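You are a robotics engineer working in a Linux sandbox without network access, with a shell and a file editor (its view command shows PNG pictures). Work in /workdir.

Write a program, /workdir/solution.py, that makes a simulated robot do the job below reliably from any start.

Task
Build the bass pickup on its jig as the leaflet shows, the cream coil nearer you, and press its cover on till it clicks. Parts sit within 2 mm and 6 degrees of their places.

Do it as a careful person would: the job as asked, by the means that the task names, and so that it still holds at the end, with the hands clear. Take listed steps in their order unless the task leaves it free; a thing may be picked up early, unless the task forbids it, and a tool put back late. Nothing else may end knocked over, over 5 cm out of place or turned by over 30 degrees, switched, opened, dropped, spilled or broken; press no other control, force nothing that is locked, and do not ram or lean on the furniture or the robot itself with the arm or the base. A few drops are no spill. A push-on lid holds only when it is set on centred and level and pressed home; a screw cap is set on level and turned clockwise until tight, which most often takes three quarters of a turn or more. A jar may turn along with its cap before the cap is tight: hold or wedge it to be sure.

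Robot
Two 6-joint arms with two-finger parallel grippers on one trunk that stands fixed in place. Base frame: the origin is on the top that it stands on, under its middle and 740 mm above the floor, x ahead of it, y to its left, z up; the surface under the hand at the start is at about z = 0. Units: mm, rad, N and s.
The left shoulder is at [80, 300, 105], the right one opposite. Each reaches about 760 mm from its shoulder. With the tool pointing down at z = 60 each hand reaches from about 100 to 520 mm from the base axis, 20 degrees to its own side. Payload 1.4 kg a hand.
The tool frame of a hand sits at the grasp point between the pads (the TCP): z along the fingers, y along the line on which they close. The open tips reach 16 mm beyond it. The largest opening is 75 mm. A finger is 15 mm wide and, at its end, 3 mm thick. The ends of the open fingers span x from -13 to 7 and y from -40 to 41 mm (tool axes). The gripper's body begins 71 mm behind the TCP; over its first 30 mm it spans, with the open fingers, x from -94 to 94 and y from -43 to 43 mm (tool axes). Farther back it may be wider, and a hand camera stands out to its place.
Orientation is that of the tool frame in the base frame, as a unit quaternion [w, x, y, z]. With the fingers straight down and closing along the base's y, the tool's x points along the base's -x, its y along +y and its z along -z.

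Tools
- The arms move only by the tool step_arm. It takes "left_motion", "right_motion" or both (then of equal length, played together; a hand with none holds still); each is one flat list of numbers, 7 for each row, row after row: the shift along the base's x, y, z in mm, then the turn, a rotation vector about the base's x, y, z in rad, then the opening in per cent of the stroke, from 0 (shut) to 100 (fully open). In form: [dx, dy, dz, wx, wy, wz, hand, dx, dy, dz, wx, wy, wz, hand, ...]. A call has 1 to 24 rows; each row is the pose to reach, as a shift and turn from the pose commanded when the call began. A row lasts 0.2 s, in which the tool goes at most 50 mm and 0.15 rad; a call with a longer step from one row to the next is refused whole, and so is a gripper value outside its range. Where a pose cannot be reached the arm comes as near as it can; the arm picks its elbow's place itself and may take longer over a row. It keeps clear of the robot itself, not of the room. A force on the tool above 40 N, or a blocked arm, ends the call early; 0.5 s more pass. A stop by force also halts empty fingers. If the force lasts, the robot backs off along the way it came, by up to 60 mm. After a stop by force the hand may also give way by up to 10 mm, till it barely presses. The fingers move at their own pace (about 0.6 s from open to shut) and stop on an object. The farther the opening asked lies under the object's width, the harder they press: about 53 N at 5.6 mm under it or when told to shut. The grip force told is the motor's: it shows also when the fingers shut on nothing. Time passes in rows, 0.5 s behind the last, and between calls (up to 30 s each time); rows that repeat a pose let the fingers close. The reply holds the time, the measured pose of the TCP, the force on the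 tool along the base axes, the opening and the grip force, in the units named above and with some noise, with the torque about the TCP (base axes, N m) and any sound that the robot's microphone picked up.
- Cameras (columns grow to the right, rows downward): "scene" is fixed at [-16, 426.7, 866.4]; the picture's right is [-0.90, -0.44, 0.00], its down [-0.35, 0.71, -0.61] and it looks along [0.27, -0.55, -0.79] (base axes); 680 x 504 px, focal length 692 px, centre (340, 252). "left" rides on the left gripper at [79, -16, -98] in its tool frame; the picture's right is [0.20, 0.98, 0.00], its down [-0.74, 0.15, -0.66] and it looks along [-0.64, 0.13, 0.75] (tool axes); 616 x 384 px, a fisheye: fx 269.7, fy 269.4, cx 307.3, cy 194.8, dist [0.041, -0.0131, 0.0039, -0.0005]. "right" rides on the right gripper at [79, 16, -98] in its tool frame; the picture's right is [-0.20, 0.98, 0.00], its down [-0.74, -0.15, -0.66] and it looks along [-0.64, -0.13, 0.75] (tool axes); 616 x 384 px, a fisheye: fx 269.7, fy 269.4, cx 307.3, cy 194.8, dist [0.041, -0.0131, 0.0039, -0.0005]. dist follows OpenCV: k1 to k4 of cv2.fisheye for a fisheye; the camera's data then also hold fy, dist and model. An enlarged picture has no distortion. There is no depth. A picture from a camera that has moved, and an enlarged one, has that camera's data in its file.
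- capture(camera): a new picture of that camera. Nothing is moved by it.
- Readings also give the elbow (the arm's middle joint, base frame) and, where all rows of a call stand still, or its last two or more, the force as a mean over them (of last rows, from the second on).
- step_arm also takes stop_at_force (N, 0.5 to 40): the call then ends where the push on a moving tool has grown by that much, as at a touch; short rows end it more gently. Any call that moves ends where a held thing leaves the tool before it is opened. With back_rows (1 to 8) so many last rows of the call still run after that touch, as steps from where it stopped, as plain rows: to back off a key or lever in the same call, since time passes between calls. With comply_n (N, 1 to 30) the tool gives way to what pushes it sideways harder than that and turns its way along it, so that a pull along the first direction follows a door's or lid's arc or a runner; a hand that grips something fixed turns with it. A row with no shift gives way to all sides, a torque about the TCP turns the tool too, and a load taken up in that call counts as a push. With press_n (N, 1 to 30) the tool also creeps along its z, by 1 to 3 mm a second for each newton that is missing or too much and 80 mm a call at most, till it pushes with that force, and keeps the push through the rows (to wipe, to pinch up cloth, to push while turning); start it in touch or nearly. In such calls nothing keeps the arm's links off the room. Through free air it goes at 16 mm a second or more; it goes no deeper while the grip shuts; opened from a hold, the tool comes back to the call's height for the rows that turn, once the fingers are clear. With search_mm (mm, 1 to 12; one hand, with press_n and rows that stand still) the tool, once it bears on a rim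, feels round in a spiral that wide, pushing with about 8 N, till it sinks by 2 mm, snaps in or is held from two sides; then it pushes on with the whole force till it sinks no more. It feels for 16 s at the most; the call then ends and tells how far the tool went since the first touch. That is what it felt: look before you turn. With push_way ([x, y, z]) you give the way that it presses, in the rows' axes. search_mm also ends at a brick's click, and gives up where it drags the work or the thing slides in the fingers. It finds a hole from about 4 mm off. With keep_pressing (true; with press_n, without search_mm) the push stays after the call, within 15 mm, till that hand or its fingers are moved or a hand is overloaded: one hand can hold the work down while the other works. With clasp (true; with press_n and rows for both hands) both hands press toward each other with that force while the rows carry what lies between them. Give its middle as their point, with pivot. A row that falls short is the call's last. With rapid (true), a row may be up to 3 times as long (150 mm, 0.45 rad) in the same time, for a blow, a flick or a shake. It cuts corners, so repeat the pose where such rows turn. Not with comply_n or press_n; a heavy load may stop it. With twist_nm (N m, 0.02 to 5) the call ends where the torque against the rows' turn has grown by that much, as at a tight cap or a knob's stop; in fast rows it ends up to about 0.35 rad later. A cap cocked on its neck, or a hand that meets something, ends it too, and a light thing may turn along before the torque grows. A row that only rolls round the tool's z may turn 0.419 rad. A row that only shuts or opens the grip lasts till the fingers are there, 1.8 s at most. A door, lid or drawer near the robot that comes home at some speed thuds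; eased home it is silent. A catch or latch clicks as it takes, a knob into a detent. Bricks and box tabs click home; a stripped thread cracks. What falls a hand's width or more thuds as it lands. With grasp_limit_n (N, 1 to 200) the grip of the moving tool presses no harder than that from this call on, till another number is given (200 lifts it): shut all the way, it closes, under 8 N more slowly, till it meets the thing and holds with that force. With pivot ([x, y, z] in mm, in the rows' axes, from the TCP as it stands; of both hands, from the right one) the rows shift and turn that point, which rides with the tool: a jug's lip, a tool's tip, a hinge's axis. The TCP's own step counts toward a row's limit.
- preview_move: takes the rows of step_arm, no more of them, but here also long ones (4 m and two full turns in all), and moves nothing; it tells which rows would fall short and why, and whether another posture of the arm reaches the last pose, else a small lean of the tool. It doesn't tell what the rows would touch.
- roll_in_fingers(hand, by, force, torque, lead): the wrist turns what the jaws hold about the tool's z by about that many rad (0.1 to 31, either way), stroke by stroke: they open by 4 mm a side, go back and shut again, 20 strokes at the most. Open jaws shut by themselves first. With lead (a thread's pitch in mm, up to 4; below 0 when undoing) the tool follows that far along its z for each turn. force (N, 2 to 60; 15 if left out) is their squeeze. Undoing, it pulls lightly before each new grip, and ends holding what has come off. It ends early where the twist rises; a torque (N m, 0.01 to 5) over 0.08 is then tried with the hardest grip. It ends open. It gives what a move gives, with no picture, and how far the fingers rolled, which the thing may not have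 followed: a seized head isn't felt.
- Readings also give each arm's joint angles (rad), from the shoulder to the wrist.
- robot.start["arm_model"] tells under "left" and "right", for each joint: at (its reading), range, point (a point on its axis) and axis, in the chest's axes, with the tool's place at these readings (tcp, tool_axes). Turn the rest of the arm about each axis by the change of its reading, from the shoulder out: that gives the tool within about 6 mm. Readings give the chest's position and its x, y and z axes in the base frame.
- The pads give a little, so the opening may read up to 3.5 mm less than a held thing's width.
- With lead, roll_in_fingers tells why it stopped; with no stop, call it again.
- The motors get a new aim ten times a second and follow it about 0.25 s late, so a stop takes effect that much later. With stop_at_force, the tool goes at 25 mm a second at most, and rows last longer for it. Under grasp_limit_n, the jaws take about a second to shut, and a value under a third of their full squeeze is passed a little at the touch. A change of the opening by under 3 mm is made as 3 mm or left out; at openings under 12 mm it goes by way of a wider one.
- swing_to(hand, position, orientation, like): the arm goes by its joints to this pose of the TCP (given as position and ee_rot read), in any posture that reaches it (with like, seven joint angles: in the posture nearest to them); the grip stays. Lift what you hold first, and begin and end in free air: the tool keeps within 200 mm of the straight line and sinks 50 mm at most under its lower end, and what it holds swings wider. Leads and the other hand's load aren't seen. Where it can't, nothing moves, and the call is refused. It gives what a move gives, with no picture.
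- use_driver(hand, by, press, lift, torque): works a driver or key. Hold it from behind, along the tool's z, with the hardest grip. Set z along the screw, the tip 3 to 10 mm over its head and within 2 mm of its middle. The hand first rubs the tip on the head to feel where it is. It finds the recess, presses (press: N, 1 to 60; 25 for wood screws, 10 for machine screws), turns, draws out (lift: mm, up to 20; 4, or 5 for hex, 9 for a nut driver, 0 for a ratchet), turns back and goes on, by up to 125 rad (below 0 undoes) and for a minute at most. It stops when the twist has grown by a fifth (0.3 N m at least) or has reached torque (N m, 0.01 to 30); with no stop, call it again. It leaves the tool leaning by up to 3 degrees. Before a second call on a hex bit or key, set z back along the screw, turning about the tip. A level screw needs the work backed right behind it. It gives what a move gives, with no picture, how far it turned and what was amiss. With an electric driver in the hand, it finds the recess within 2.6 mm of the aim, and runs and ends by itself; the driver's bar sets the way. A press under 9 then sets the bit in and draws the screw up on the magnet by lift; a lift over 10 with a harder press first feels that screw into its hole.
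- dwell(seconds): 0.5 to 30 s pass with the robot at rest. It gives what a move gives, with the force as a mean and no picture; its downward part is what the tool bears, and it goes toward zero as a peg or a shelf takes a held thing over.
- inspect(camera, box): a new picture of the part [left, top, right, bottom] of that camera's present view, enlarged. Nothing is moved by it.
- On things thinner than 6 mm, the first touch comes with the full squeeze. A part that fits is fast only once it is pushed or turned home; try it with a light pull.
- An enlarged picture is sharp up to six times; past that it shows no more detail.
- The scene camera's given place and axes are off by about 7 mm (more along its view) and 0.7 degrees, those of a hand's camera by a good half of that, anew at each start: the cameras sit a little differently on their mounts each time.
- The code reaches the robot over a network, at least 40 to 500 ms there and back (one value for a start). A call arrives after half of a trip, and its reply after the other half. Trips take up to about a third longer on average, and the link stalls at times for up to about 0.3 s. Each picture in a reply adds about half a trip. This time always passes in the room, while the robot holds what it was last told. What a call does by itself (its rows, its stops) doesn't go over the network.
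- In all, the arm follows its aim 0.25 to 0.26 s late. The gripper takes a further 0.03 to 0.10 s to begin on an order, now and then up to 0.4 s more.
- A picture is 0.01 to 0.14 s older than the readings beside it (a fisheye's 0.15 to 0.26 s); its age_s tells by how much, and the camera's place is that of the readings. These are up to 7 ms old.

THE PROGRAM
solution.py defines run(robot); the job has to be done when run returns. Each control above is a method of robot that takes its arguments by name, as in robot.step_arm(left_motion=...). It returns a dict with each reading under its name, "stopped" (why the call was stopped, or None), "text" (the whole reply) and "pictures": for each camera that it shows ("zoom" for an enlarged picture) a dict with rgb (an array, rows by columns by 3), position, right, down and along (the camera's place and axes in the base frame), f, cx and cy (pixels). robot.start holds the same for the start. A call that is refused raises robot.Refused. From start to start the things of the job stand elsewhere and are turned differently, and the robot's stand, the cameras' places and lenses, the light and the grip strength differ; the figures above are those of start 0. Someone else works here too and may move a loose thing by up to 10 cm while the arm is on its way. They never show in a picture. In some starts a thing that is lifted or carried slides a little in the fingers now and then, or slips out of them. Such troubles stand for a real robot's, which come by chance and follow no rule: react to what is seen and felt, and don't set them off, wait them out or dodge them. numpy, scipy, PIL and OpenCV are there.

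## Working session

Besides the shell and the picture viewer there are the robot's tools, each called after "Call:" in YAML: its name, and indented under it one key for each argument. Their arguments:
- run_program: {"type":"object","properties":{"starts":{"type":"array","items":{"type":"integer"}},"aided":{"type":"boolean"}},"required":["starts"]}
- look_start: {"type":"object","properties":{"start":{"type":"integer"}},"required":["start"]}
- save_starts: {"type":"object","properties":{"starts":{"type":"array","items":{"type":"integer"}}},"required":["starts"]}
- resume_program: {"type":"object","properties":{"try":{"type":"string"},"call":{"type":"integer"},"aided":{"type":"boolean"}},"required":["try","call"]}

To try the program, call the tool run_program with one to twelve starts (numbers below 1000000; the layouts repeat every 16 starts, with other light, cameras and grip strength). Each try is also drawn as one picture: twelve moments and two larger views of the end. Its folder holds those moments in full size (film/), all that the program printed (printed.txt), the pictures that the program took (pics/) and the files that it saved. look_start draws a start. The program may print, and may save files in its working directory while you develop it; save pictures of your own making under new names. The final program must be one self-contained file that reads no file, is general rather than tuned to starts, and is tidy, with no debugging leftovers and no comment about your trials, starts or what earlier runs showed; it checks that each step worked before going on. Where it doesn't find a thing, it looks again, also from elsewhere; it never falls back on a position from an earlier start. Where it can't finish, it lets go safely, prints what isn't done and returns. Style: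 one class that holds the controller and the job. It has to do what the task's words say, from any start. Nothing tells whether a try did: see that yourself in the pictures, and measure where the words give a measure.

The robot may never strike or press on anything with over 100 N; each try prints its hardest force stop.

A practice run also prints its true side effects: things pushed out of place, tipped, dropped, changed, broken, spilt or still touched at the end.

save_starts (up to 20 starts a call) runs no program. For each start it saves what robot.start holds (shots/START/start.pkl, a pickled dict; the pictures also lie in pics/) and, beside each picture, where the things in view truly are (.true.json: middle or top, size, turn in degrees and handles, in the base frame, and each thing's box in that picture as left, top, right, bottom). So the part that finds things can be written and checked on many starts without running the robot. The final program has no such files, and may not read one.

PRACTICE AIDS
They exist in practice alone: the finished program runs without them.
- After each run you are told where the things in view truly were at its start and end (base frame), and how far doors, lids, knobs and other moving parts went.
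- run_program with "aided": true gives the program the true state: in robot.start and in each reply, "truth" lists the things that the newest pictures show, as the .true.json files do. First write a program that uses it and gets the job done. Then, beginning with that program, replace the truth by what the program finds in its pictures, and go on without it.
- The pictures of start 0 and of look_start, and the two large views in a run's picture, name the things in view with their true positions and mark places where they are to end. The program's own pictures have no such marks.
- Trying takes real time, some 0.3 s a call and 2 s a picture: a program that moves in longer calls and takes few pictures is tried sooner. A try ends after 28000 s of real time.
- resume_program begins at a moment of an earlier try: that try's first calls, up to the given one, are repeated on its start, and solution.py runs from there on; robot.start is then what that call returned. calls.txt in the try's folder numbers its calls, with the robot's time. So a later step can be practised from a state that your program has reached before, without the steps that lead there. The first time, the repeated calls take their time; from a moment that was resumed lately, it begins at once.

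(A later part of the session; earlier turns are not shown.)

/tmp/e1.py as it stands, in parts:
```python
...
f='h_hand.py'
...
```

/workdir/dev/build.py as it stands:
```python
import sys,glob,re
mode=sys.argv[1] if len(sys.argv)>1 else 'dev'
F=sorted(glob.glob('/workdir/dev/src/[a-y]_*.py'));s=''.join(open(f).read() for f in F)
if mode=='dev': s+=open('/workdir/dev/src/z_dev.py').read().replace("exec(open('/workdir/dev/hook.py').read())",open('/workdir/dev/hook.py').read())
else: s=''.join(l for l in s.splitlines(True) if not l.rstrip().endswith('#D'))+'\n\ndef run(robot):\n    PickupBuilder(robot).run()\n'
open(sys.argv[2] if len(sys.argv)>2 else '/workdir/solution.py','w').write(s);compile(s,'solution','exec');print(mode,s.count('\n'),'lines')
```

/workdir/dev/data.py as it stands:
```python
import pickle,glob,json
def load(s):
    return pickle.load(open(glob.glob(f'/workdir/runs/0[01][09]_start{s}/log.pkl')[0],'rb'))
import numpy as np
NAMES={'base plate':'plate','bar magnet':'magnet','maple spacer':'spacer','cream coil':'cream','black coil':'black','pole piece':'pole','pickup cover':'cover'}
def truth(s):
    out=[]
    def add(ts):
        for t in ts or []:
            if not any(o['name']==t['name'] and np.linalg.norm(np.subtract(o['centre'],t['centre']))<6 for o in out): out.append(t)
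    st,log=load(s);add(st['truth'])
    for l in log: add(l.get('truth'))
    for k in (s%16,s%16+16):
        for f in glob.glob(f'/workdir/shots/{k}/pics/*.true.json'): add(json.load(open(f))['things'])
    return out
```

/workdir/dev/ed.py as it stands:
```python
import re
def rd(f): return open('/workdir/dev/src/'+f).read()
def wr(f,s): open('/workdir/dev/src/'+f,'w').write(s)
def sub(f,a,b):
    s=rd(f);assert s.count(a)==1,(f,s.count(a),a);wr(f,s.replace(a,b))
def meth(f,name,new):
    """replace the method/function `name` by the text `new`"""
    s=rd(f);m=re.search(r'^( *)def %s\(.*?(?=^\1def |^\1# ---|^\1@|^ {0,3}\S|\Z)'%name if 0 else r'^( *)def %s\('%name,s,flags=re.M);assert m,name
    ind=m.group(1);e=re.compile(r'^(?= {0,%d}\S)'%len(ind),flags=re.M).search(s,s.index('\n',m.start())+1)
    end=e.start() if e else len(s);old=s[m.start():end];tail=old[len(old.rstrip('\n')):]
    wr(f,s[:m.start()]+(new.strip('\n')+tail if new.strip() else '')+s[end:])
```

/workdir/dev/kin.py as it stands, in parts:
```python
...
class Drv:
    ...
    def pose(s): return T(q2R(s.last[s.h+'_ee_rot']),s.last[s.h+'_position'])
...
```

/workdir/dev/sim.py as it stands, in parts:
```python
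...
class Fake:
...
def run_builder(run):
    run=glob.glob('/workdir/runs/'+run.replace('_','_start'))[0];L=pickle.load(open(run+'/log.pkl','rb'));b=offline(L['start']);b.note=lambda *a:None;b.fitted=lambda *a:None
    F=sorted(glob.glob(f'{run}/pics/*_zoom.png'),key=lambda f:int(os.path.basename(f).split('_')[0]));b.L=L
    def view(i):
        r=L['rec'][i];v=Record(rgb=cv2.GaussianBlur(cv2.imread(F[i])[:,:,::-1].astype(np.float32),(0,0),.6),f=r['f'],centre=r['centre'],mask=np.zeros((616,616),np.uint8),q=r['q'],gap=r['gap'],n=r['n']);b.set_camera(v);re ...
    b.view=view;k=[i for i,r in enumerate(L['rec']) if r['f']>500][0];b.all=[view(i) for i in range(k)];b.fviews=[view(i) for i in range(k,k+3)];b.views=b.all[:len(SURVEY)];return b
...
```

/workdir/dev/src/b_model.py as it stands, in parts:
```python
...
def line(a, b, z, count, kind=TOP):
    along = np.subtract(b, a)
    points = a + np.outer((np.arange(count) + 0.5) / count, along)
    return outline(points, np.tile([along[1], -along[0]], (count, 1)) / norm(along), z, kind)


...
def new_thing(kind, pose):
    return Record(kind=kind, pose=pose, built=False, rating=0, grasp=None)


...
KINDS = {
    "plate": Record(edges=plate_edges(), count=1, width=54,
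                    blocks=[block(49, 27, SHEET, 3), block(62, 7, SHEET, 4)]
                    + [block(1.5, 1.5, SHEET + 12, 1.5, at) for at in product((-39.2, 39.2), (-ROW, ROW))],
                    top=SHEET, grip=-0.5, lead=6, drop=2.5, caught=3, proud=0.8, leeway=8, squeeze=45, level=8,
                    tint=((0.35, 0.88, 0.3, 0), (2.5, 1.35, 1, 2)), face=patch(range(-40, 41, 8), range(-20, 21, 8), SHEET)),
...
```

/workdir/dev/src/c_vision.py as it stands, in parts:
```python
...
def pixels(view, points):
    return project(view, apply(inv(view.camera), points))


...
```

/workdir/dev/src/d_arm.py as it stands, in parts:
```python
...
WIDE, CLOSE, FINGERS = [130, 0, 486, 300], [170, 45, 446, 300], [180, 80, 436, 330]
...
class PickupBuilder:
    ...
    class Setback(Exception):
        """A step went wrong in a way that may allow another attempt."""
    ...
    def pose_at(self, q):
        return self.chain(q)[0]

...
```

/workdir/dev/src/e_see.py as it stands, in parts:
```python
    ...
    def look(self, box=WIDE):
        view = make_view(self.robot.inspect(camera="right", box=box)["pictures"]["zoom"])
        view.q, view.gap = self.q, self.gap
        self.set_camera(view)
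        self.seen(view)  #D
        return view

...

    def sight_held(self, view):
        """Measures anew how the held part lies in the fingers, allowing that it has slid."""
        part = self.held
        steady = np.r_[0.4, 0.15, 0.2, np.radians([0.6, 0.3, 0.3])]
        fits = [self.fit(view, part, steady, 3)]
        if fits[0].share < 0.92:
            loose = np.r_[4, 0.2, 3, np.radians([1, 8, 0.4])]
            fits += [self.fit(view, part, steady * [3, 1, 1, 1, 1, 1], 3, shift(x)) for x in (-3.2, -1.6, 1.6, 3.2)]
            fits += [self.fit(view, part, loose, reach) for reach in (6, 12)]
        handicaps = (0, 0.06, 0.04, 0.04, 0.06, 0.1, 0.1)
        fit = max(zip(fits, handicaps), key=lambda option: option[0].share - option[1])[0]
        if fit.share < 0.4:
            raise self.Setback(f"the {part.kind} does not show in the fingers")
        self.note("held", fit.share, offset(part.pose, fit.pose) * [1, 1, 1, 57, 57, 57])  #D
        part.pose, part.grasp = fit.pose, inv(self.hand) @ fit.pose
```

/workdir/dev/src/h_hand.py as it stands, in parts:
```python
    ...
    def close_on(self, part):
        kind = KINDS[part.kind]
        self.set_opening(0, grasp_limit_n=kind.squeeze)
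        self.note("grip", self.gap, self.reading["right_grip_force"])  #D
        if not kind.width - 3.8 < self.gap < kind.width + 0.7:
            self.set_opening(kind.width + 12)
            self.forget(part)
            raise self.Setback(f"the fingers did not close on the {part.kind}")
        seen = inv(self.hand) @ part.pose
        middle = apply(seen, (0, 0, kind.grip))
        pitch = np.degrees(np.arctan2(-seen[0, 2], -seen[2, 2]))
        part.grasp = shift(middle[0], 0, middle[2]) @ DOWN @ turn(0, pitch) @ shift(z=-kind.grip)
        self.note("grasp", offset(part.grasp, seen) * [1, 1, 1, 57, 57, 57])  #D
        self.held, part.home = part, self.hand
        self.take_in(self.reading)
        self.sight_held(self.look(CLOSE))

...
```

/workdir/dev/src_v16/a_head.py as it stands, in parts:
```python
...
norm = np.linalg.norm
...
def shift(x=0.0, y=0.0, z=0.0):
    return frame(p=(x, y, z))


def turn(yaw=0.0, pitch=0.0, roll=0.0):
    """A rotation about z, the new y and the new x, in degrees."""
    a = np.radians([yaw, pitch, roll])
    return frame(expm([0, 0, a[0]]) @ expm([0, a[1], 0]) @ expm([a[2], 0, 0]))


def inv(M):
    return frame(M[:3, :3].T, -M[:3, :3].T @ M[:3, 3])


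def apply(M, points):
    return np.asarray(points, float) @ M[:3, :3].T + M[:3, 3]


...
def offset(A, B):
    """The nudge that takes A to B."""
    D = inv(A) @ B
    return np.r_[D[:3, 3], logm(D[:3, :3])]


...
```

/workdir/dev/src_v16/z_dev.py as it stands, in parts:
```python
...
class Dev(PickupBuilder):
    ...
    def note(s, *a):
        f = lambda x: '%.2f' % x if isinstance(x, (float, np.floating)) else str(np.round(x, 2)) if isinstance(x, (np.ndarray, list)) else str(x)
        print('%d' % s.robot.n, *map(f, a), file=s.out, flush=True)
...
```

```bash
cd /workdir; grep -v '  fit' runs/018_start99/notes.txt | awk '/== magnet/{f=1} f' | cut -c1-150 | head -120
```

```text
63 == magnet [407.21   0.2   14.95] 0.36 110.70
63 plan 1.04 9.76 91.24 28 0.00
66 track 0.86
68 track 0.94
72   touch 2 22.12 [0.5 0.8 2.8]
72 felt 0.67 [0.5 0.8 2.8]
76 down [-0.38 -0.63  1.77] [1.1 1.5 0.8]
77 down [-0.13 -0.07  1.08] [-0.9 -0.3 -0.2]
78 down [0.42 0.97 0.77] [-2.9 -2.3 -0.8]
79 down [ 1.29  1.05 -0.06] [-2.1 -1.7 -0.8]
80 grip 10.80 31.20
80 grasp [ 0.    0.87  0.    0.12  0.   -0.48]
81 held 0.91 [ 0.27 -0.13  1.15  0.33 -2.76  0.17]
87   touch 1 21.32 [0.4 0.1 3.3]
87 jig 2.06
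90 held 0.80 [-0.01  0.03 -0.   -0.03  0.    0.02]
90 aim [-2.36  0.32 35.46 -0.33  3.59  0.32] 4.73
92 held 0.77 [-0.   -0.02  0.01  0.03  0.    0.1 ]
92 aim [0.05 1.9  5.34 0.28 0.1  0.24] 2.01
94 held 0.80 [-0.01  0.03 -0.   -0.05 -0.01  0.09]
94 aim [0.89 0.71 6.18 0.01 0.   0.25] 0.83
97   touch 2 22.88 [-0.3 -0.1  3.2]
101   touch 0 21.81 [-1.2 -2.   3. ]
101 HEIGHT -1.63 [-1.2 -2.   3. ]
104 SEAT [-0.46 -0.35  0.26  0.1   0.04  0.1 ] 0.47 0.30 [0.95 0.94 0.93 0.93]
104 == spacer [ 498.32 -116.07   14.63] 1.63 183.80
104 plan 1.81 1.63 -88.59 21.00 0.00
108 track 1.00
110 track 1.00
113   touch 1 17.83 [3.7 0.4 4.7]
113 felt -2.15 [3.7 0.4 4.7]
117 down [ 0.41  2.26 -2.73] [ 3.5  1.  -0.7]
118 down [-0.72 -2.39  2.77] [-2.2 -0.9 -0.4]
119 down [ 1.14  1.3  -3.24] [3.1 1.1 0.4]
120 down [-0.7  -0.27  0.32] [-1.4 -0.6 -1.7]
121 grip 4.00 33.10
121 grasp [ 0.   -0.88  0.   -0.3  -0.   -0.03]
122 held 1.00 [-2.57 -0.06 -0.    0.09 -0.02  0.1 ]
129   touch 1 20.23 [0.4 1.  3.8]
129 jig -0.53
132 held 0.76 [-0.03  0.02 -0.01 -0.04 -0.03 -0.03]
132 aim [-2.43 -2.17 32.77 -0.34  3.58 -0.26] 4.60
134 held 0.88 [ 0.02 -0.02  1.05  0.04 -1.75  0.03]
134 aim [-1.23  1.18  8.45 -0.42 -1.52 -0.29] 1.87
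136 held 0.88 [ 0.   -0.    0.   -0.   -0.01 -0.01]
136 aim [ 1.57 -0.61  6.55  0.21 -0.42 -0.26] 1.18
139   touch 2 22.95 [-0.6 -0.8  2.1]
143   touch 0 22.19 [-0.6 -1.3  4.4]
143 HEIGHT -0.10 [-0.6 -1.3  4.4]
146 SEAT [ 0.75  0.21  0.52  0.01 -0.15 -0.08] 0.75 0.61 [0.92 0.98 0.84 0.84]
146 == spacer [ 464.78 -116.7    14.36] 1.33 264.20
146 plan 0.60 1.33 91.68 21.00 0.00
149 track 0.99
151 track 0.70
155   touch 2 19.59 [2.5 1.3 2.8]
155 felt -2.58 [2.5 1.3 2.8]
159 down [-0.16 -0.23  0.27] [-0.6 -0.8  0.5]
160 grip 4.00 33.00
160 grasp [ 0.    0.58  0.   -0.02  0.    0.13]
161 held 0.83 [-0.4  -0.08 -0.01  0.12 -0.04  0.1 ]
163 !! stopped in row 5 (right hand): the held thing left the tool; the commanded pose is now the measured one stopped in row 5 (right hand): the held
163 SETBACK the spacer slipped out of the fingers
187 mat 7744.59 270 [ 450.  -116.1]
187 found cover [ 313.41 -242.63   -3.08    0.66] [ 319.05 -223.05   -1.97    0.14]
187 found black coil [308.99  80.91   0.75   0.63] [308.42  62.33   1.76   0.15]
187 found cream coil [ 134.32 -151.1     1.77    0.61] [ 118.44 -163.05    0.62    0.16]
187 found spacer [377.69 -80.    12.35   0.56] [377.8  -71.91  11.64   0.56]
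187 poles 327,-317,12:0.59 215,-184,12:0.58 205,-24,12:0.56 171,-324,12:0.54 284,-186,4:0.48 411,-253,20:0.45 403,-143,20:0.37 415,-355,12:0.33 579,-2
187 == spacer [377.69 -80.    12.35] 1.04 325.80
187 plan 0.57 1.04 90.78 21.00 0.00
189 track 0.98
189 plan 2.80 7.00 91.36 21.00 0.00
191 track 0.98
193 track 1.00
197   touch 2 5.58 [ 0.5 -0.8  3.5]
197 felt -4.97 [ 0.5 -0.8  3.5]
199 SETBACK the spacer was not felt where it was seen
199 == spacer [381.26 -82.88   3.84] 2.63 358.80
199 plan 5.13 7.38 91.23 21.00 0.00
202 track 0.98
204 track 0.93
208   touch 2 5.96 [2.4 1.5 3.4]
208 felt -4.50 [2.4 1.5 3.4]
210 SETBACK the spacer was not felt where it was seen
210 == spacer [381.55 -83.31   3.75] 2.64 375.70
210 plan 6.88 7.38 91.16 21.00 0.00
213 track 0.98
215 track 1.00
219   touch 2 5.37 [-1.  -1.2  3.5]
219 felt -5.17 [-1.  -1.2  3.5]
221 SETBACK the spacer was not felt where it was seen
221 == spacer [381.81 -84.14   3.79] 2.37 392.00
221 plan 8.68 2.37 90.96 21.00 0.00
224 track 0.98
226 track 1.00
230   touch 2 5.73 [ 0.  -0.5  2.4]
230 felt -5.58 [ 0.  -0.5  2.4]
232 SETBACK the spacer was not felt where it was seen
232 == spacer [380.59 -82.21   5.08] 3.18 408.70
232 plan 2.34 3.18 91.44 21.00 0.00
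235 track 0.98
237 track 0.95
241   touch 2 5.61 [0.7 0.8 4.2]
241 felt -5.80 [0.7 0.8 4.2]
243 SETBACK the spacer was not felt where it was seen
243 == spacer [381.21 -81.64   5.19] 3.91 424.20
243 plan 2.30 3.91 91.11 21.00 0.00
246 track 0.98
248 track 0.96
252   touch 2 5.66 [-0.7  0.3  2.8]
252 felt -6.35 [-0.7  0.3  2.8]
254 SETBACK the spacer was not felt where it was seen
254 == spacer [381.67 -83.58   5.73] 3.76 439.70
254 plan 2.76 6.36 91.12 21.00 0.00
257 track 0.98
259 track 0.89
263   touch 2 5.40 [-0.2  0.1  4.2]
263 felt -6.20 [-0.2  0.1  4.2]
265 SETBACK the spacer was not felt where it was seen
267 END t 458.30
```

View /workdir/runs/018_start97/film.png

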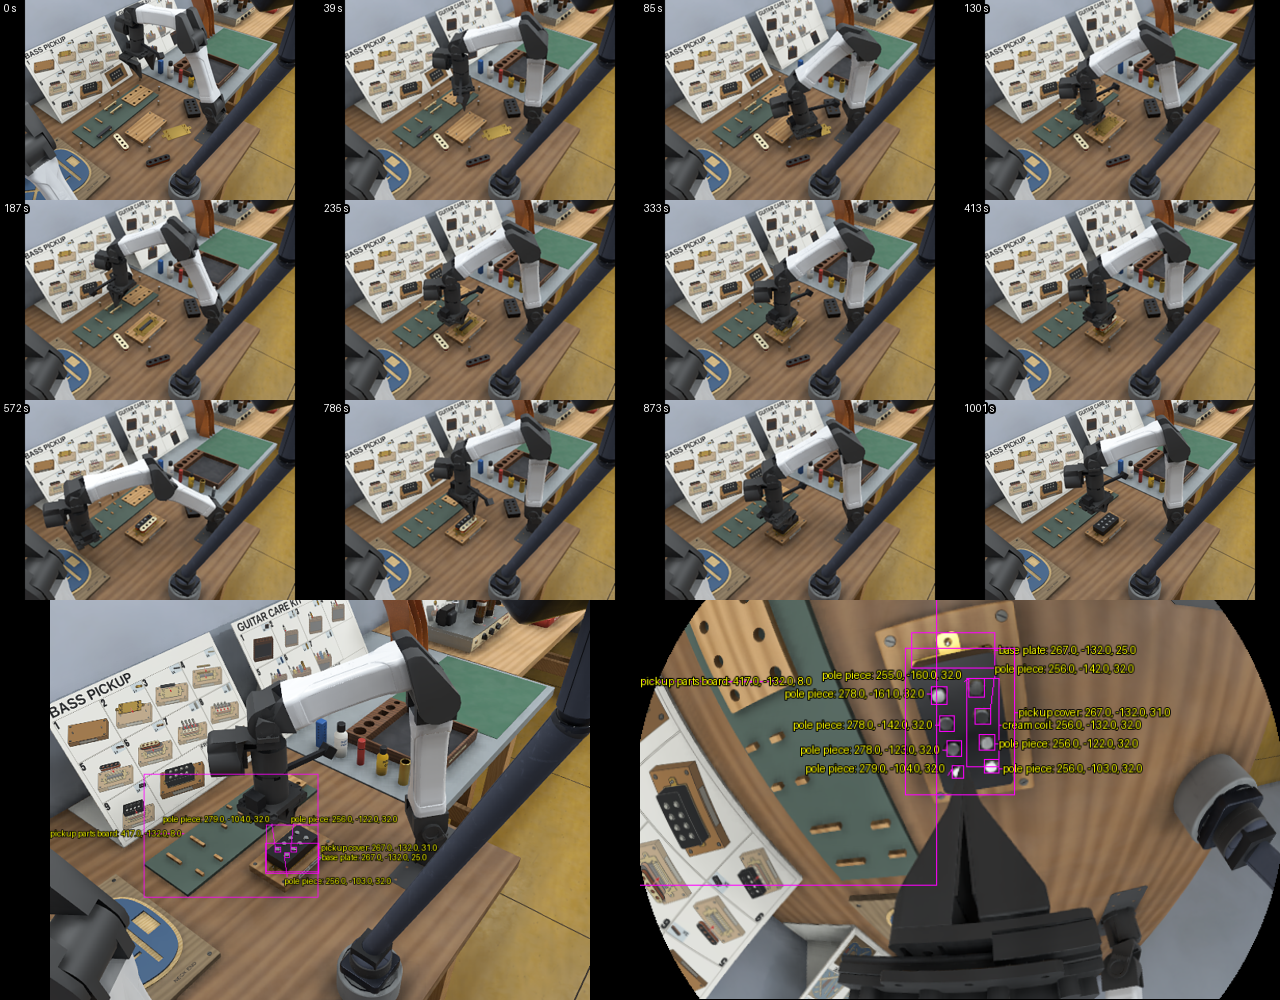

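```bash
cd /workdir; python3 dev/show.py 018_97 -s400 484 487 489 533 018_99 81 90 110 122 151 161 193 259
```

```text
(no output)
```

View /workdir/v/s.png

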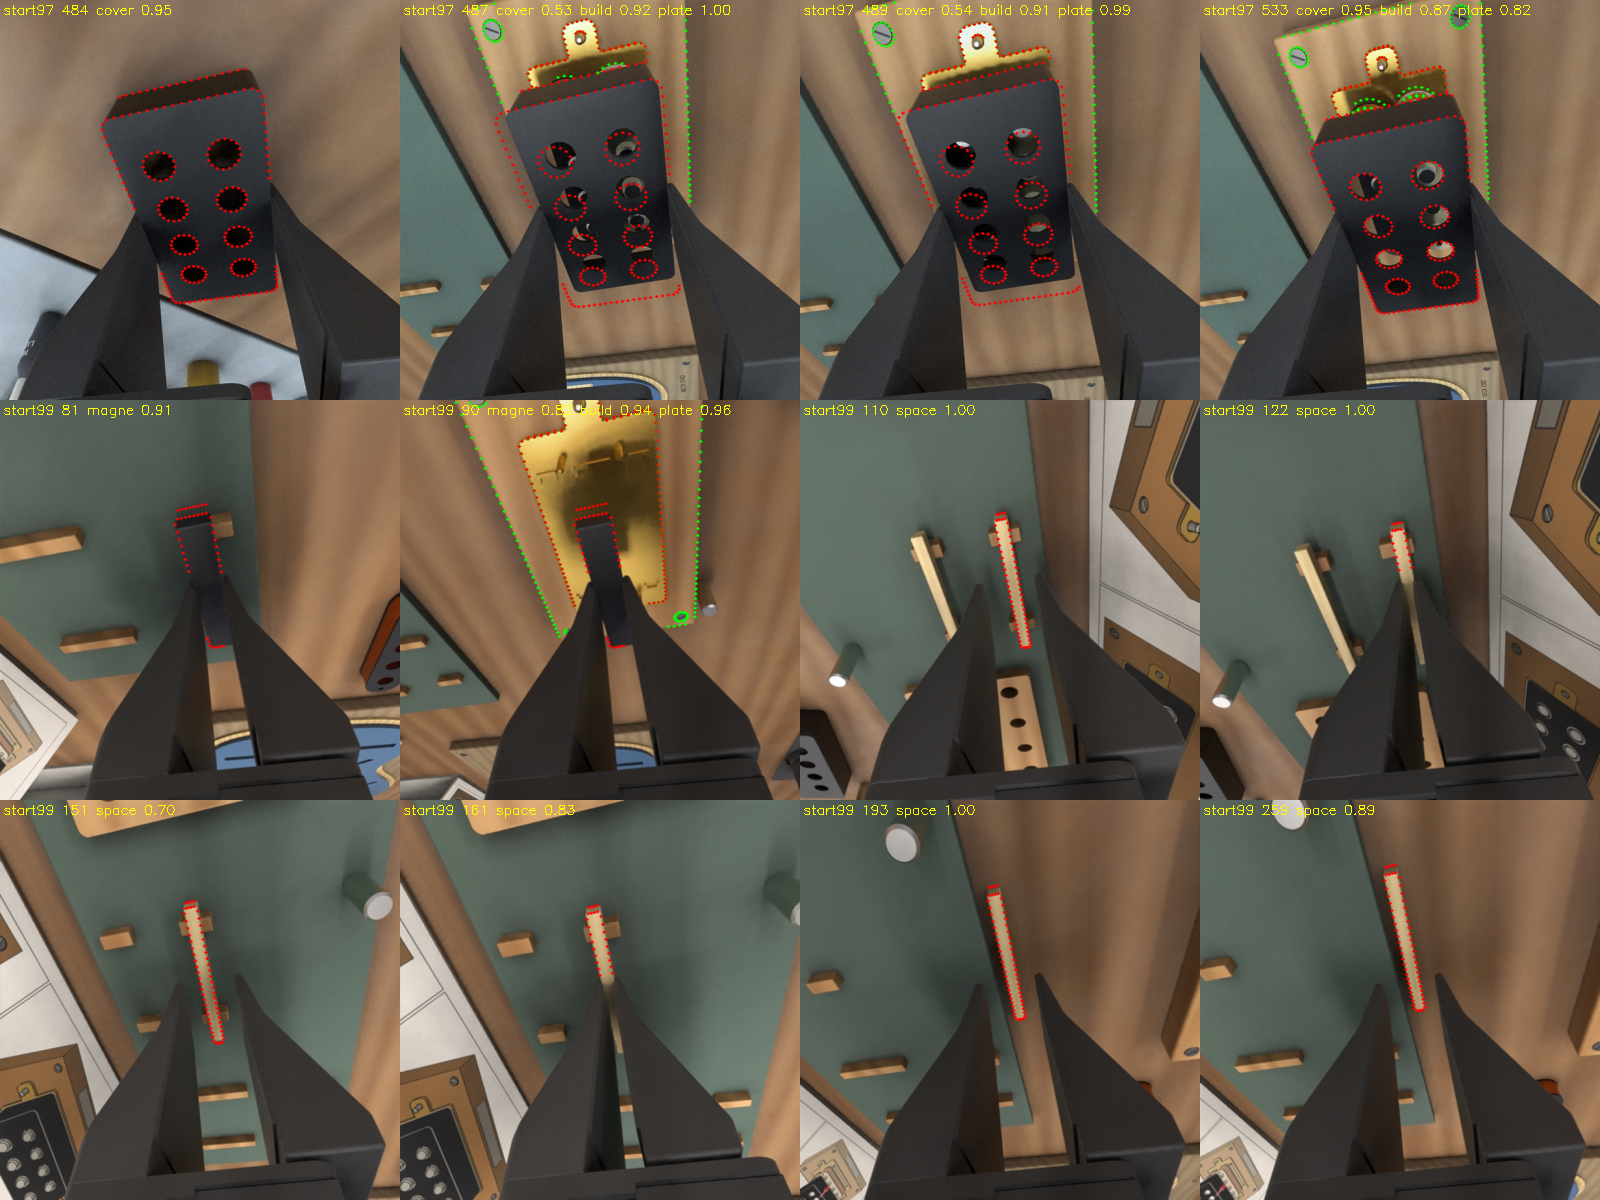

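```bash
cd /workdir; cat dev/sim.py; ls dev
```

```text
# offline helpers: a builder without a robot
import sys,os,subprocess,glob,json;sys.path.insert(0,'/workdir/dev')
subprocess.run(['python3','/workdir/dev/build.py','dev','/tmp/sol_dev.py'],stdout=subprocess.DEVNULL);exec(compile(open('/tmp/sol_dev.py').read(),'/tmp/sol_dev.py','exec'))
import data
os.chdir('/tmp')
class Fake:
    Refused=Exception
    def __init__(s,st): s.start=st
def offline(st):
    b=Hook(Fake(st));b.out=sys.stdout;return b
TR=pickle.load(open('/workdir/dev/truth.pkl','rb'))
def old_builder(s):
    """builder with the old survey logs, calibrated"""
    st,log=data.load(s);b=offline(st);b.note=lambda *a:None;b.fitted=lambda *a:None;b.all=[];b.fviews=[]
    for l in log:
        if l.get('kind') in('survey','cal','finger'):
            b.take_in(l['reading']);v=make_view(l['pic']);v.q,v.gap,v.n=b.q,b.gap,-1;b.set_camera(v);(b.fviews if l['kind']=='finger' else b.all).append(v)
    b.views=b.all[:9];return b
def run_builder(run):
    run=glob.glob('/workdir/runs/'+run.replace('_','_start'))[0];L=pickle.load(open(run+'/log.pkl','rb'));b=offline(L['start']);b.note=lambda *a:None;b.fitted=lambda *a:None
    F=sorted(glob.glob(f'{run}/pics/*_zoom.png'),key=lambda f:int(os.path.basename(f).split('_')[0]));b.L=L
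    def view(i):
        r=L['rec'][i];v=Record(rgb=cv2.GaussianBlur(cv2.imread(F[i])[:,:,::-1].astype(np.float32),(0,0),.6),f=r['f'],centre=r['centre'],mask=np.zeros((616,616),np.uint8),q=r['q'],gap=r['gap'],n=r['n']);b.set_camera(v);return v
    b.view=view;k=[i for i,r in enumerate(L['rec']) if r['f']>500][0];b.all=[view(i) for i in range(k)];b.fviews=[view(i) for i in range(k,k+3)];b.views=b.all[:len(SURVEY)];return b
def recal(b):
    it=iter(b.all[len(b.views):]);fv=iter(b.fviews if len(b.fviews)==3 else [b.fviews[k] for k in(4,1,0)]);n=[len(b.all)-len(b.views)]
    def look(box=WIDE):
        v=next(fv) if box==FINGERS else next(it);b.gap=v.gap;return v
    def wr(p):
        n[0]-=1;return n[0]>=0
    b.look=look;b.travel=lambda p:None;b.set_opening=lambda w:None;b.within_reach=wr;b.find_jig();b.calibrate()
    for k in('look','travel','set_opening','within_reach'): del b.__dict__[k]
    return b
def true_things(s):
    out=[]
    for t in TR[32+s%16]:
        if t['name'] in NAMES:
            k=NAMES[t['name']];c=np.array(t['centre']);P=shift(c[0],c[1],t['foot_top_z'][0])@turn(t['yaw'])
            if k=='pole' and c[2]<6: P=shift(c[0],c[1],4.75)@turn(t['yaw'],90)@shift(z=-12)
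            out.append(new_thing(k,P))
    return out
def report(b,s):
    T=true_things(s);mid=lambda t:apply(t.pose,(0,0,12 if t.kind=='pole' else 0));o=[]
    d=np.median([mid(b.parts(k)[0])-mid([t for t in T if t.kind==k][0]) for k in('magnet','cover','mat') if b.parts(k)],0)*[1,1,0]
    ok=lambda p,t:p.kind==t.kind and norm((mid(p)-mid(t)-d)[:2])<15
    for t in T:
        m=[p for p in b.things if ok(p,t)]
        if not m: o.append('MISS %s %d,%d'%(t.kind,*t.pose[:2,3]))
        elif t.kind=='pole' and abs(mid(m[0])[2]-mid(t)[2])>3: o.append('LEVEL %d,%d'%(*t.pose[:2,3],))
    o+=['false %s %d,%d,%d:%.2f'%(p.kind,*mid(p),p.rating) for p in b.things[4:] if not any(ok(p,t) for t in T)]
    print(s,s%16,*['%s %.2f'%(k[:3],min(p.rating for p in b.parts(k))) for k in('plate','cover','black coil','cream coil','magnet','spacer') if b.parts(k)],'pole',np.array([p.rating for p in b.parts('pole') if any(ok(p,t) for t in T)][-3:]),*o,flush=True)
__pycache__
build.py
bundle.py
cal1.pkl
cal1.py
cal17.pkl
cal2.py
cal3.py
cal4.pkl
data.py
ed.py
f1.py
f2.pkl
f2.py
fr.py
fr2.py
fr3.py
fr4.py
fr5.py
hook.py
hook_plain.py
hook_truth.py
kin.py
m1.py
m2.pkl
m2.py
m3.py
off.py
parts.py
plot.py
s1.py
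s2.py
s3.py
s4.py
servo.py
show.py
sim.py
src
src_v15
src_v16
survey_script.py
t1.py
t10.py
t11.py
t2.pkl
t2.py
t3.py
t4.pkl
t4.py
t5.py
t6.pkl
t6.py
t7.py
t8.py
t9.py
tf.py
truth.pkl
vis.py
```

```bash
cd /workdir; cat > /tmp/e2.py <<'EOF'
exec(open('/workdir/dev/ed.py').read())
meth('e_see.py','sight_held','''
    def sight_held(self, view, carried=True):
        """Measures anew how the held part lies in the fingers; once carried it may have slid down or tipped."""
        part, kind = self.held, KINDS[self.held.kind]
        steady = np.r_[0.4, 0.15, 0.2, np.radians([0.6, 0.3, 0.3])]
        options = [(0, self.fit(view, part, steady, 3))]
        if options[0][1].share < 0.92:
            options += [(0.05, self.fit(view, part, steady * [3, 1, 1, 1, 1, 1], 3, shift(x))) for x in (-3.2, -1.6, 1.6, 3.2)]
        if max(fit.share for _, fit in options) < 0.85 and carried:
            slides = product(np.arange(0, min(kind.top - kind.grip, 13), 2), (0, -5, 5))
            moves = [shift(z=kind.grip - z) @ turn(0, pitch) @ shift(z=-kind.grip) for z, pitch in slides]
            options += [(0.15, self.fit(view, part, steady * [3, 1, 6, 1, 6, 1], 4, move)) for move in moves]
        fit = max(options, key=lambda option: option[1].share - option[0])[1]
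        self.note("held", fit.share, offset(part.pose, fit.pose) * [1, 1, 1, 57, 57, 57], [max([f.share for h, f in options if h == k], default=0) for k in (0, 0.05, 0.15)])  #D
        if fit.share < 0.4:
            raise self.Setback(f"the {part.kind} does not show in the fingers")
        part.pose, part.grasp = fit.pose, inv(self.hand) @ fit.pose
''')
sub('h_hand.py','self.sight_held(self.look(CLOSE))','self.sight_held(self.look(CLOSE), carried=False)')
EOF
python3 /tmp/e2.py; cat > dev/th.py <<'EOF'
exec(open('/workdir/dev/sim.py').read())
for run in sys.argv[1:]:
    b=run_builder(run);b.errors,b.mount=b.L['errors'],b.L['mount'];prev=None
    for i,r in enumerate(b.L['rec']):
        if not r['held']: prev=None;continue
        v=b.view(i);b.q=r['q'];b.hand=b.pose_at(b.q+b.errors);b.gap=r['gap']
        b.things=[new_thing(k,p) for k,p,bl in r['things']]
        part=min([t for t in b.things if t.kind==r['held']],key=lambda t:norm(t.pose[:3,3]-b.hand[:3,3]))
        first=prev is None
        if first: g0=prev=inv(b.hand)@part.pose;print('\n'+run,r['n'],r['held'],end=': ')
        part.pose=b.hand@prev;part.grasp=prev;b.held=part;N=[]
        b.note=lambda *a:N.append(a)
        try: b.sight_held(v,not first)
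        except Exception as e: print('EXC',end=' ')
        o=offset(g0,part.grasp);ch=offset(prev,part.grasp);prev=part.grasp;s=N[-1][3]
        big=first or norm(ch[[0,2]])>.6 or abs(ch[4])>.015
        print(('[%d x%.1f z%.1f p%.1f %s]'%(r['n'],o[0],o[2],o[4]*57,'/'.join('%d'%(100*x) for x in s if x))) if big else '%d'%(100*N[-1][1]),end=' ')
EOF
time python3 dev/th.py 018_97 018_99 016_81 016_86 | cut -c1-260
```

```text
018_97 50 plate: [50 x0.1 z-0.0 p-0.0 99] 97 98 96 
018_97 77 magnet: [77 x0.9 z-0.0 p-0.0 78/100] 100 100 100 
018_97 116 spacer: [116 x-0.8 z0.0 p0.0 83/100] 100 100 100 [139 x-0.2 z0.0 p-0.1 81/100] 100 
018_97 166 spacer: [166 x-0.9 z0.0 p0.0 85/100] 100 100 100 
018_97 200 black coil: [200 x0.7 z0.2 p-0.1 99] 92 99 97 98 
018_97 231 cream coil: [231 x1.0 z0.1 p-0.5 58/65] [234 x-1.4 z2.7 p-0.1 74/63/98] 98 99 
018_97 251 pole: [251 x0.1 z0.0 p-0.0 64/63] [254 x1.5 z0.3 p-4.7 64/68/84] 68 68 77 85 
018_97 292 pole: [292 x0.3 z0.1 p0.0 82/66] 72 66 75 74 
018_97 315 pole: [315 x0.0 z0.0 p-0.0 63/50] 72 75 [322 x-0.7 z-1.3 p5.0 67/74/84] 
018_97 338 pole: [338 x-1.7 z0.0 p0.0 36/80] [342 x-2.1 z0.5 p0.9 59/58/79] 77 81 75 76 [354 x-1.5 z-0.7 p-2.6 83/82/100] 
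018_97 370 pole: [370 x-0.0 z0.0 p-0.1 88/58] 77 89 
018_97 389 pole: [389 x-0.1 z-0.0 p-0.1 61/58] [392 x1.0 z-0.0 p-0.1 52/67/69] 70 62 
018_97 409 pole: EXC [409 x0.0 z0.0 p0.0 30/31] EXC 38 EXC 34 [416 x1.4 z-1.1 p-4.8 22/32/50] 
018_97 450 pole: [450 x2.8 z-0.0 p0.0 57/62] [453 x-0.1 z-0.0 p-0.0 51/94] 75 75 70 72 72 [469 x0.3 z-0.9 p-0.3 71/62/93] 87 
018_97 484 cover: [484 x0.6 z0.7 p-0.3 95] [487 x0.5 z-6.9 p-0.5 39/45/96] 96 97 96 97 99 98 98 96 
018_97 530 cover: [530 x0.2 z0.2 p-0.1 94] 95 96 95 
018_99 51 plate: [51 x0.3 z0.1 p0.1 99] 96 94 94 
018_99 81 magnet: [81 x3.2 z0.1 p-0.2 72/85] 80 82 85 
018_99 122 spacer: [122 x-2.7 z0.0 p0.0 76/100] 70 82 75 
018_99 161 spacer: [161 x-0.4 z-0.0 p-0.0 82/79] 
016_81 50 plate: [50 x-0.2 z0.1 p0.0 98] 96 97 97 98 
016_81 84 magnet: [84 x-1.4 z0.0 p0.0 67/100] 97 95 100 87 90 90 
016_81 123 spacer: [123 x1.1 z0.0 p0.0 82/100] 100 100 100 95 
016_81 156 spacer: [156 x-0.3 z0.0 p-0.0 100] 100 91 91 95 
016_81 183 black coil: [183 x0.9 z0.3 p-0.1 99] 92 96 97 98 
016_81 211 cream coil: [211 x-0.3 z0.1 p-0.6 71/64] [214 x-1.5 z1.6 p-0.4 78/82/99] 99 99 99 
016_81 239 pole: [239 x0.4 z-0.0 p-0.0 62/69] 66 64 [247 x2.0 z0.2 p-4.8 66/48/90] 59 78 91 75 
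016_81 269 pole: [269 x-0.3 z-0.0 p-0.1 50/51] [272 x-1.7 z0.8 p4.0 64/67/85] 70 [276 x-2.9 z0.9 p4.0 57/82/80] [279 x-1.7 z0.8 p4.0 76/100] 
016_81 290 pole: [290 x-0.1 z-0.0 p-0.0 62/51] [293 x1.5 z0.0 p0.0 60/66/68] [295 x1.4 z-2.1 p0.5 47/60/80] 67 [300 x-0.2 z-2.1 p0.5 75/84/91] 
016_81 311 pole: [311 x-1.0 z0.0 p0.0 52/73] 85 88 73 [321 x0.3 z-5.3 p-4.8 60/68/88] 
016_81 335 pole: [335 x2.0 z0.0 p-0.0 42/72] 84 74 [342 x0.3 z0.5 p4.3 70/71/93] [345 x0.3 z-1.2 p9.2 69/68/85] 81 79 79 78 70 
016_81 374 pole: [374 x-2.5 z0.0 p0.0 18/62] 68 62 66 [384 x-3.9 z-0.2 p4.8 64/61/81] 68 59 72 59 75 
016_81 415 pole: [415 x-0.9 z0.0 p0.0 53/68] 71 71 69 72 70 72 66 66 [436 x-1.5 z-0.4 p2.9 65/51/81] 81 
016_81 456 pole: [456 x0.4 z0.1 p0.0 80/77] 70 69 67 [466 x-1.4 z-0.2 p5.8 67/56/83] 78 67 [472 x-1.8 z-1.6 p11.2 64/50/83] 91 77 81 66 
016_81 501 pole: [501 x2.9 z-0.0 p-0.0 55/64] [504 x1.3 z0.0 p0.0 56/79/80] 70 69 69 67 [515 x2.9 z0.1 p0.1 69/79/72] [517 x1.5 z-0.3 p0.8 61/67/91] 78 75 81 [527 x0.2 z-0.5 p4.9 68/54/84] 
016_81 546 pole: [546 x-1.9 z0.0 p0.0 47/64] [549 x-0.7 z0.0 p-0.1 56/72/70] 65 69 67 69 69 72 66 71 
016_81 585 pole: [585 x-0.2 z-0.0 p-0.1 77/59] 72 70 [593 x1.4 z-0.0 p-0.0 71/81/77] [595 x-0.2 z-0.0 p-0.1 54/70/71] 70 70 68 70 68 67 
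016_86 80 plate: [80 x3.4 z0.2 p-0.5 32/54] [83 x1.0 z2.1 p-0.1 75/77/99] 97 96 
016_86 105 magnet: [105 x-3.7 z-0.0 p-0.1 72/93] 82 90 94 88 
016_86 136 spacer: [136 x-1.3 z0.0 p-0.0 88/100] 65 95 98 97 [152 x-3.5 z-0.0 p-0.2 82/93] 93 [157 x-2.0 z-0.0 p-0.2 87/94] 
016_86 178 spacer: [178 x-2.3 z0.0 p0.0 50/61] [182 x-0.2 z0.0 p0.0 57/65/69] 60 60 65 
016_86 239 spacer: [239 x0.3 z0.1 p0.1 98] [242 x1.2 z-1.7 p0.7 80/81/96] 91 91 
016_86 268 spacer: [268 x-1.0 z-0.0 p0.0 85/100] [271 x0.6 z0.0 p0.0 83/100] 100 100 100 
016_86 299 spacer: [299 x0.0 z-0.0 p-0.0 99] 93 100 100 
016_86 326 black coil: [326 x-1.6 z-0.0 p0.1 49/99] 87 96 96 97 
016_86 352 cream coil: [352 x0.3 z0.0 p-0.0 99] 97 97 98 98 
016_86 380 pole: [380 x0.0 z0.0 p0.0 71/62] [383 x-0.7 z-1.3 p4.9 57/69/91] 88 92 [390 x2.2 z-1.6 p4.9 61/85] 
016_86 401 pole: [401 x0.2 z0.0 p0.0 77/76] [404 x3.5 z0.0 p0.0 69/77/85] [406 x4.0 z-2.1 p-5.1 53/63/87] 97 98 92 89 [418 x3.0 z-5.9 p-0.0 71/66/93] 
016_86 429 pole: [429 x0.9 z-0.0 p-0.0 59/71] 97 83 86 89 79 82 92 89 86 
016_86 462 pole: [462 x-2.8 z-0.0 p-0.0 65/71] [465 x0.6 z-0.0 p-0.1 36/64/64] [467 x-0.7 z-1.4 p4.6 55/67/88] 78 [472 x-0.4 z-4.8 p5.0 64/80/93] 
016_86 493 pole: [493 x1.3 z-0.0 p-0.0 47/86] 88 86 91 91 88 86 78 94 71 88 76 88 81 
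016_86 539 pole: [539 x0.9 z-0.0 p0.0 43/51] [542 x-0.7 z-0.0 p-0.1 66/89] 84 84 78 78 90 91 73 
016_86 575 pole: [575 x2.0 z-0.0 p-0.1 59/87] 88 [580 x1.4 z-1.5 p4.8 76/48/92] 84 83 75 86 81 82 79 
016_86 613 pole: [613 x-2.0 z-0.0 p-0.1 50/64] [616 x-0.9 z0.1 p-0.6 45/74/84] 89 89 85 86 84 [630 x0.4 z0.2 p-0.5 59/93] [632 x1.8 z0.4 p-4.4 75/66/91] 89 88 77 
016_86 658 pole: [658 x0.9 z-0.0 p-0.1 72/87] 78 79 79 89 84 [673 x2.3 z0.3 p-3.6 84/68/100] 88 92 
016_86 694 pole: [694 x-0.1 z-0.0 p-0.0 66/51] 72 76 77 [704 x1.0 z-3.9 p-4.8 75/78/93] 89 [708 x0.1 z-4.0 p-4.8 64/77/82] 76 [712 x0.1 z-7.8 p-1.0 51/68/85] 67 [717 x1.3 z-7.4 p-5.6 64/68/82] 79 69 70 
real	0m32.727s
user	0m31.915s
sys	0m0.550s
```

```bash
cd /workdir; python3 dev/show.py 018_97 -raw -s260 -b260,270,380,390 251 254 256 292 295 297 338 342 344 409 412 414 016_86 380 383 385 401 404 406 462 465 467 016_81 311 314 316
```

```text
(no output)
```

View /workdir/v/s.png

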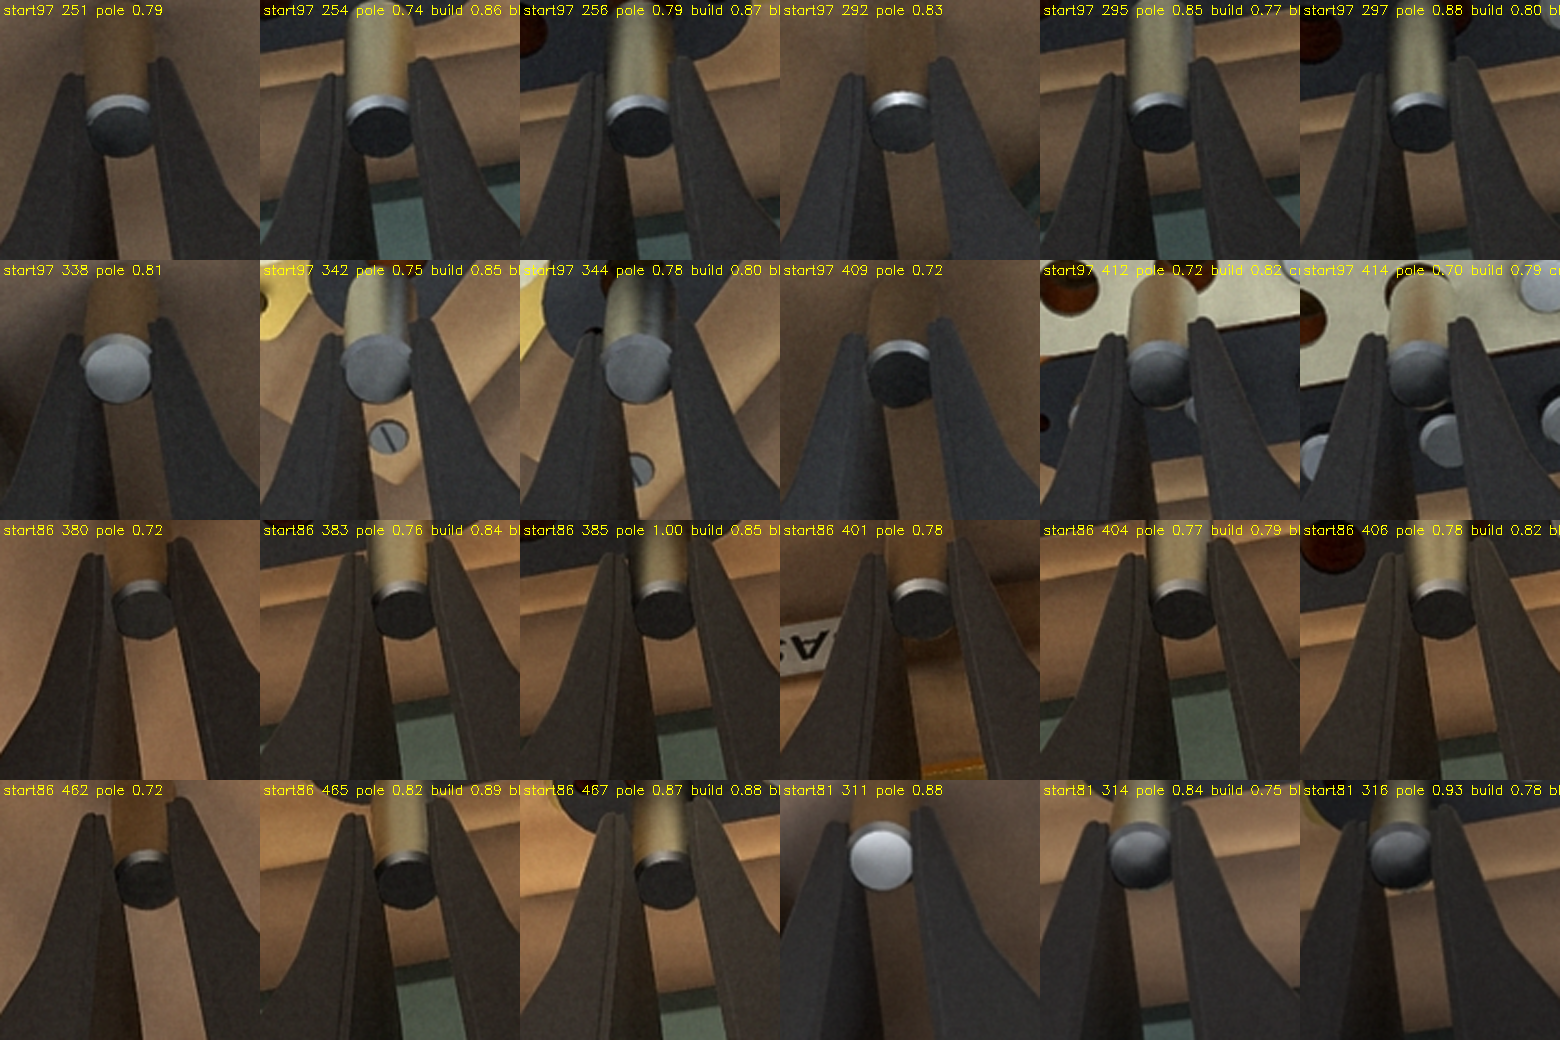

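```bash
cd /workdir; cat > /tmp/t.py <<'EOF'
exec(open('/workdir/dev/sim.py').read())
T=[]
for run,ns in(('018_97',(251,254,292,295,338,342,409,412)),('016_86',(383,404,465)),('016_81',(311,))):
    b=run_builder(run);b.errors,b.mount=b.L['errors'],b.L['mount']
    for i,r in enumerate(b.L['rec']):
        if not r['held']: g=None;continue
        b.hand=b.pose_at(r['q']+b.errors)
        if g is None: g=inv(b.hand)@min([p for k,p,bl in r['things'] if k=='pole'],key=lambda p:norm(p[:3,3]-b.hand[:3,3]))
        if r['n'] not in ns: continue
        v=b.view(i);P=b.hand@g;eye=apply(inv(P),v.camera[:3,3]);P=P@turn(np.degrees(np.arctan2(eye[1],eye[0])))
        xs=np.arange(-12,12,.0625);G=np.stack(np.meshgrid(xs,-xs,[24]),-1)[:,:,0][...,[1,0,2]]
        u=pixels(v,apply(P,G)).astype(np.float32);im=cv2.remap(v.rgb,u[...,0],u[...,1],cv2.INTER_CUBIC)
        im=np.clip(255*(im/200)**.7,0,255).astype(np.uint8)[:,:,::-1].copy()
        for k in range(0,384,16): cv2.line(im,(188,k),(196 if k%64 else 204,k),(0,255,255),1);cv2.line(im,(k,189),(k,195),(0,255,255),1)
        cv2.putText(im,'%d el%.0f'%(r['n'],np.degrees(np.arctan2(eye[2]-24,norm(eye[:2])))),(3,14),0,.5,(0,255,255),1);T.append(im)
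cv2.imwrite('/workdir/v/s.png',np.vstack([np.hstack(T[i:i+4]) for i in range(0,12,4)]))
EOF
python3 /tmp/t.py
```

```text
/tmp/t.py:13: RuntimeWarning: invalid value encountered in power
  im=np.clip(255*(im/200)**.7,0,255).astype(np.uint8)[:,:,::-1].copy()
/tmp/t.py:13: RuntimeWarning: invalid value encountered in cast
  im=np.clip(255*(im/200)**.7,0,255).astype(np.uint8)[:,:,::-1].copy()
```

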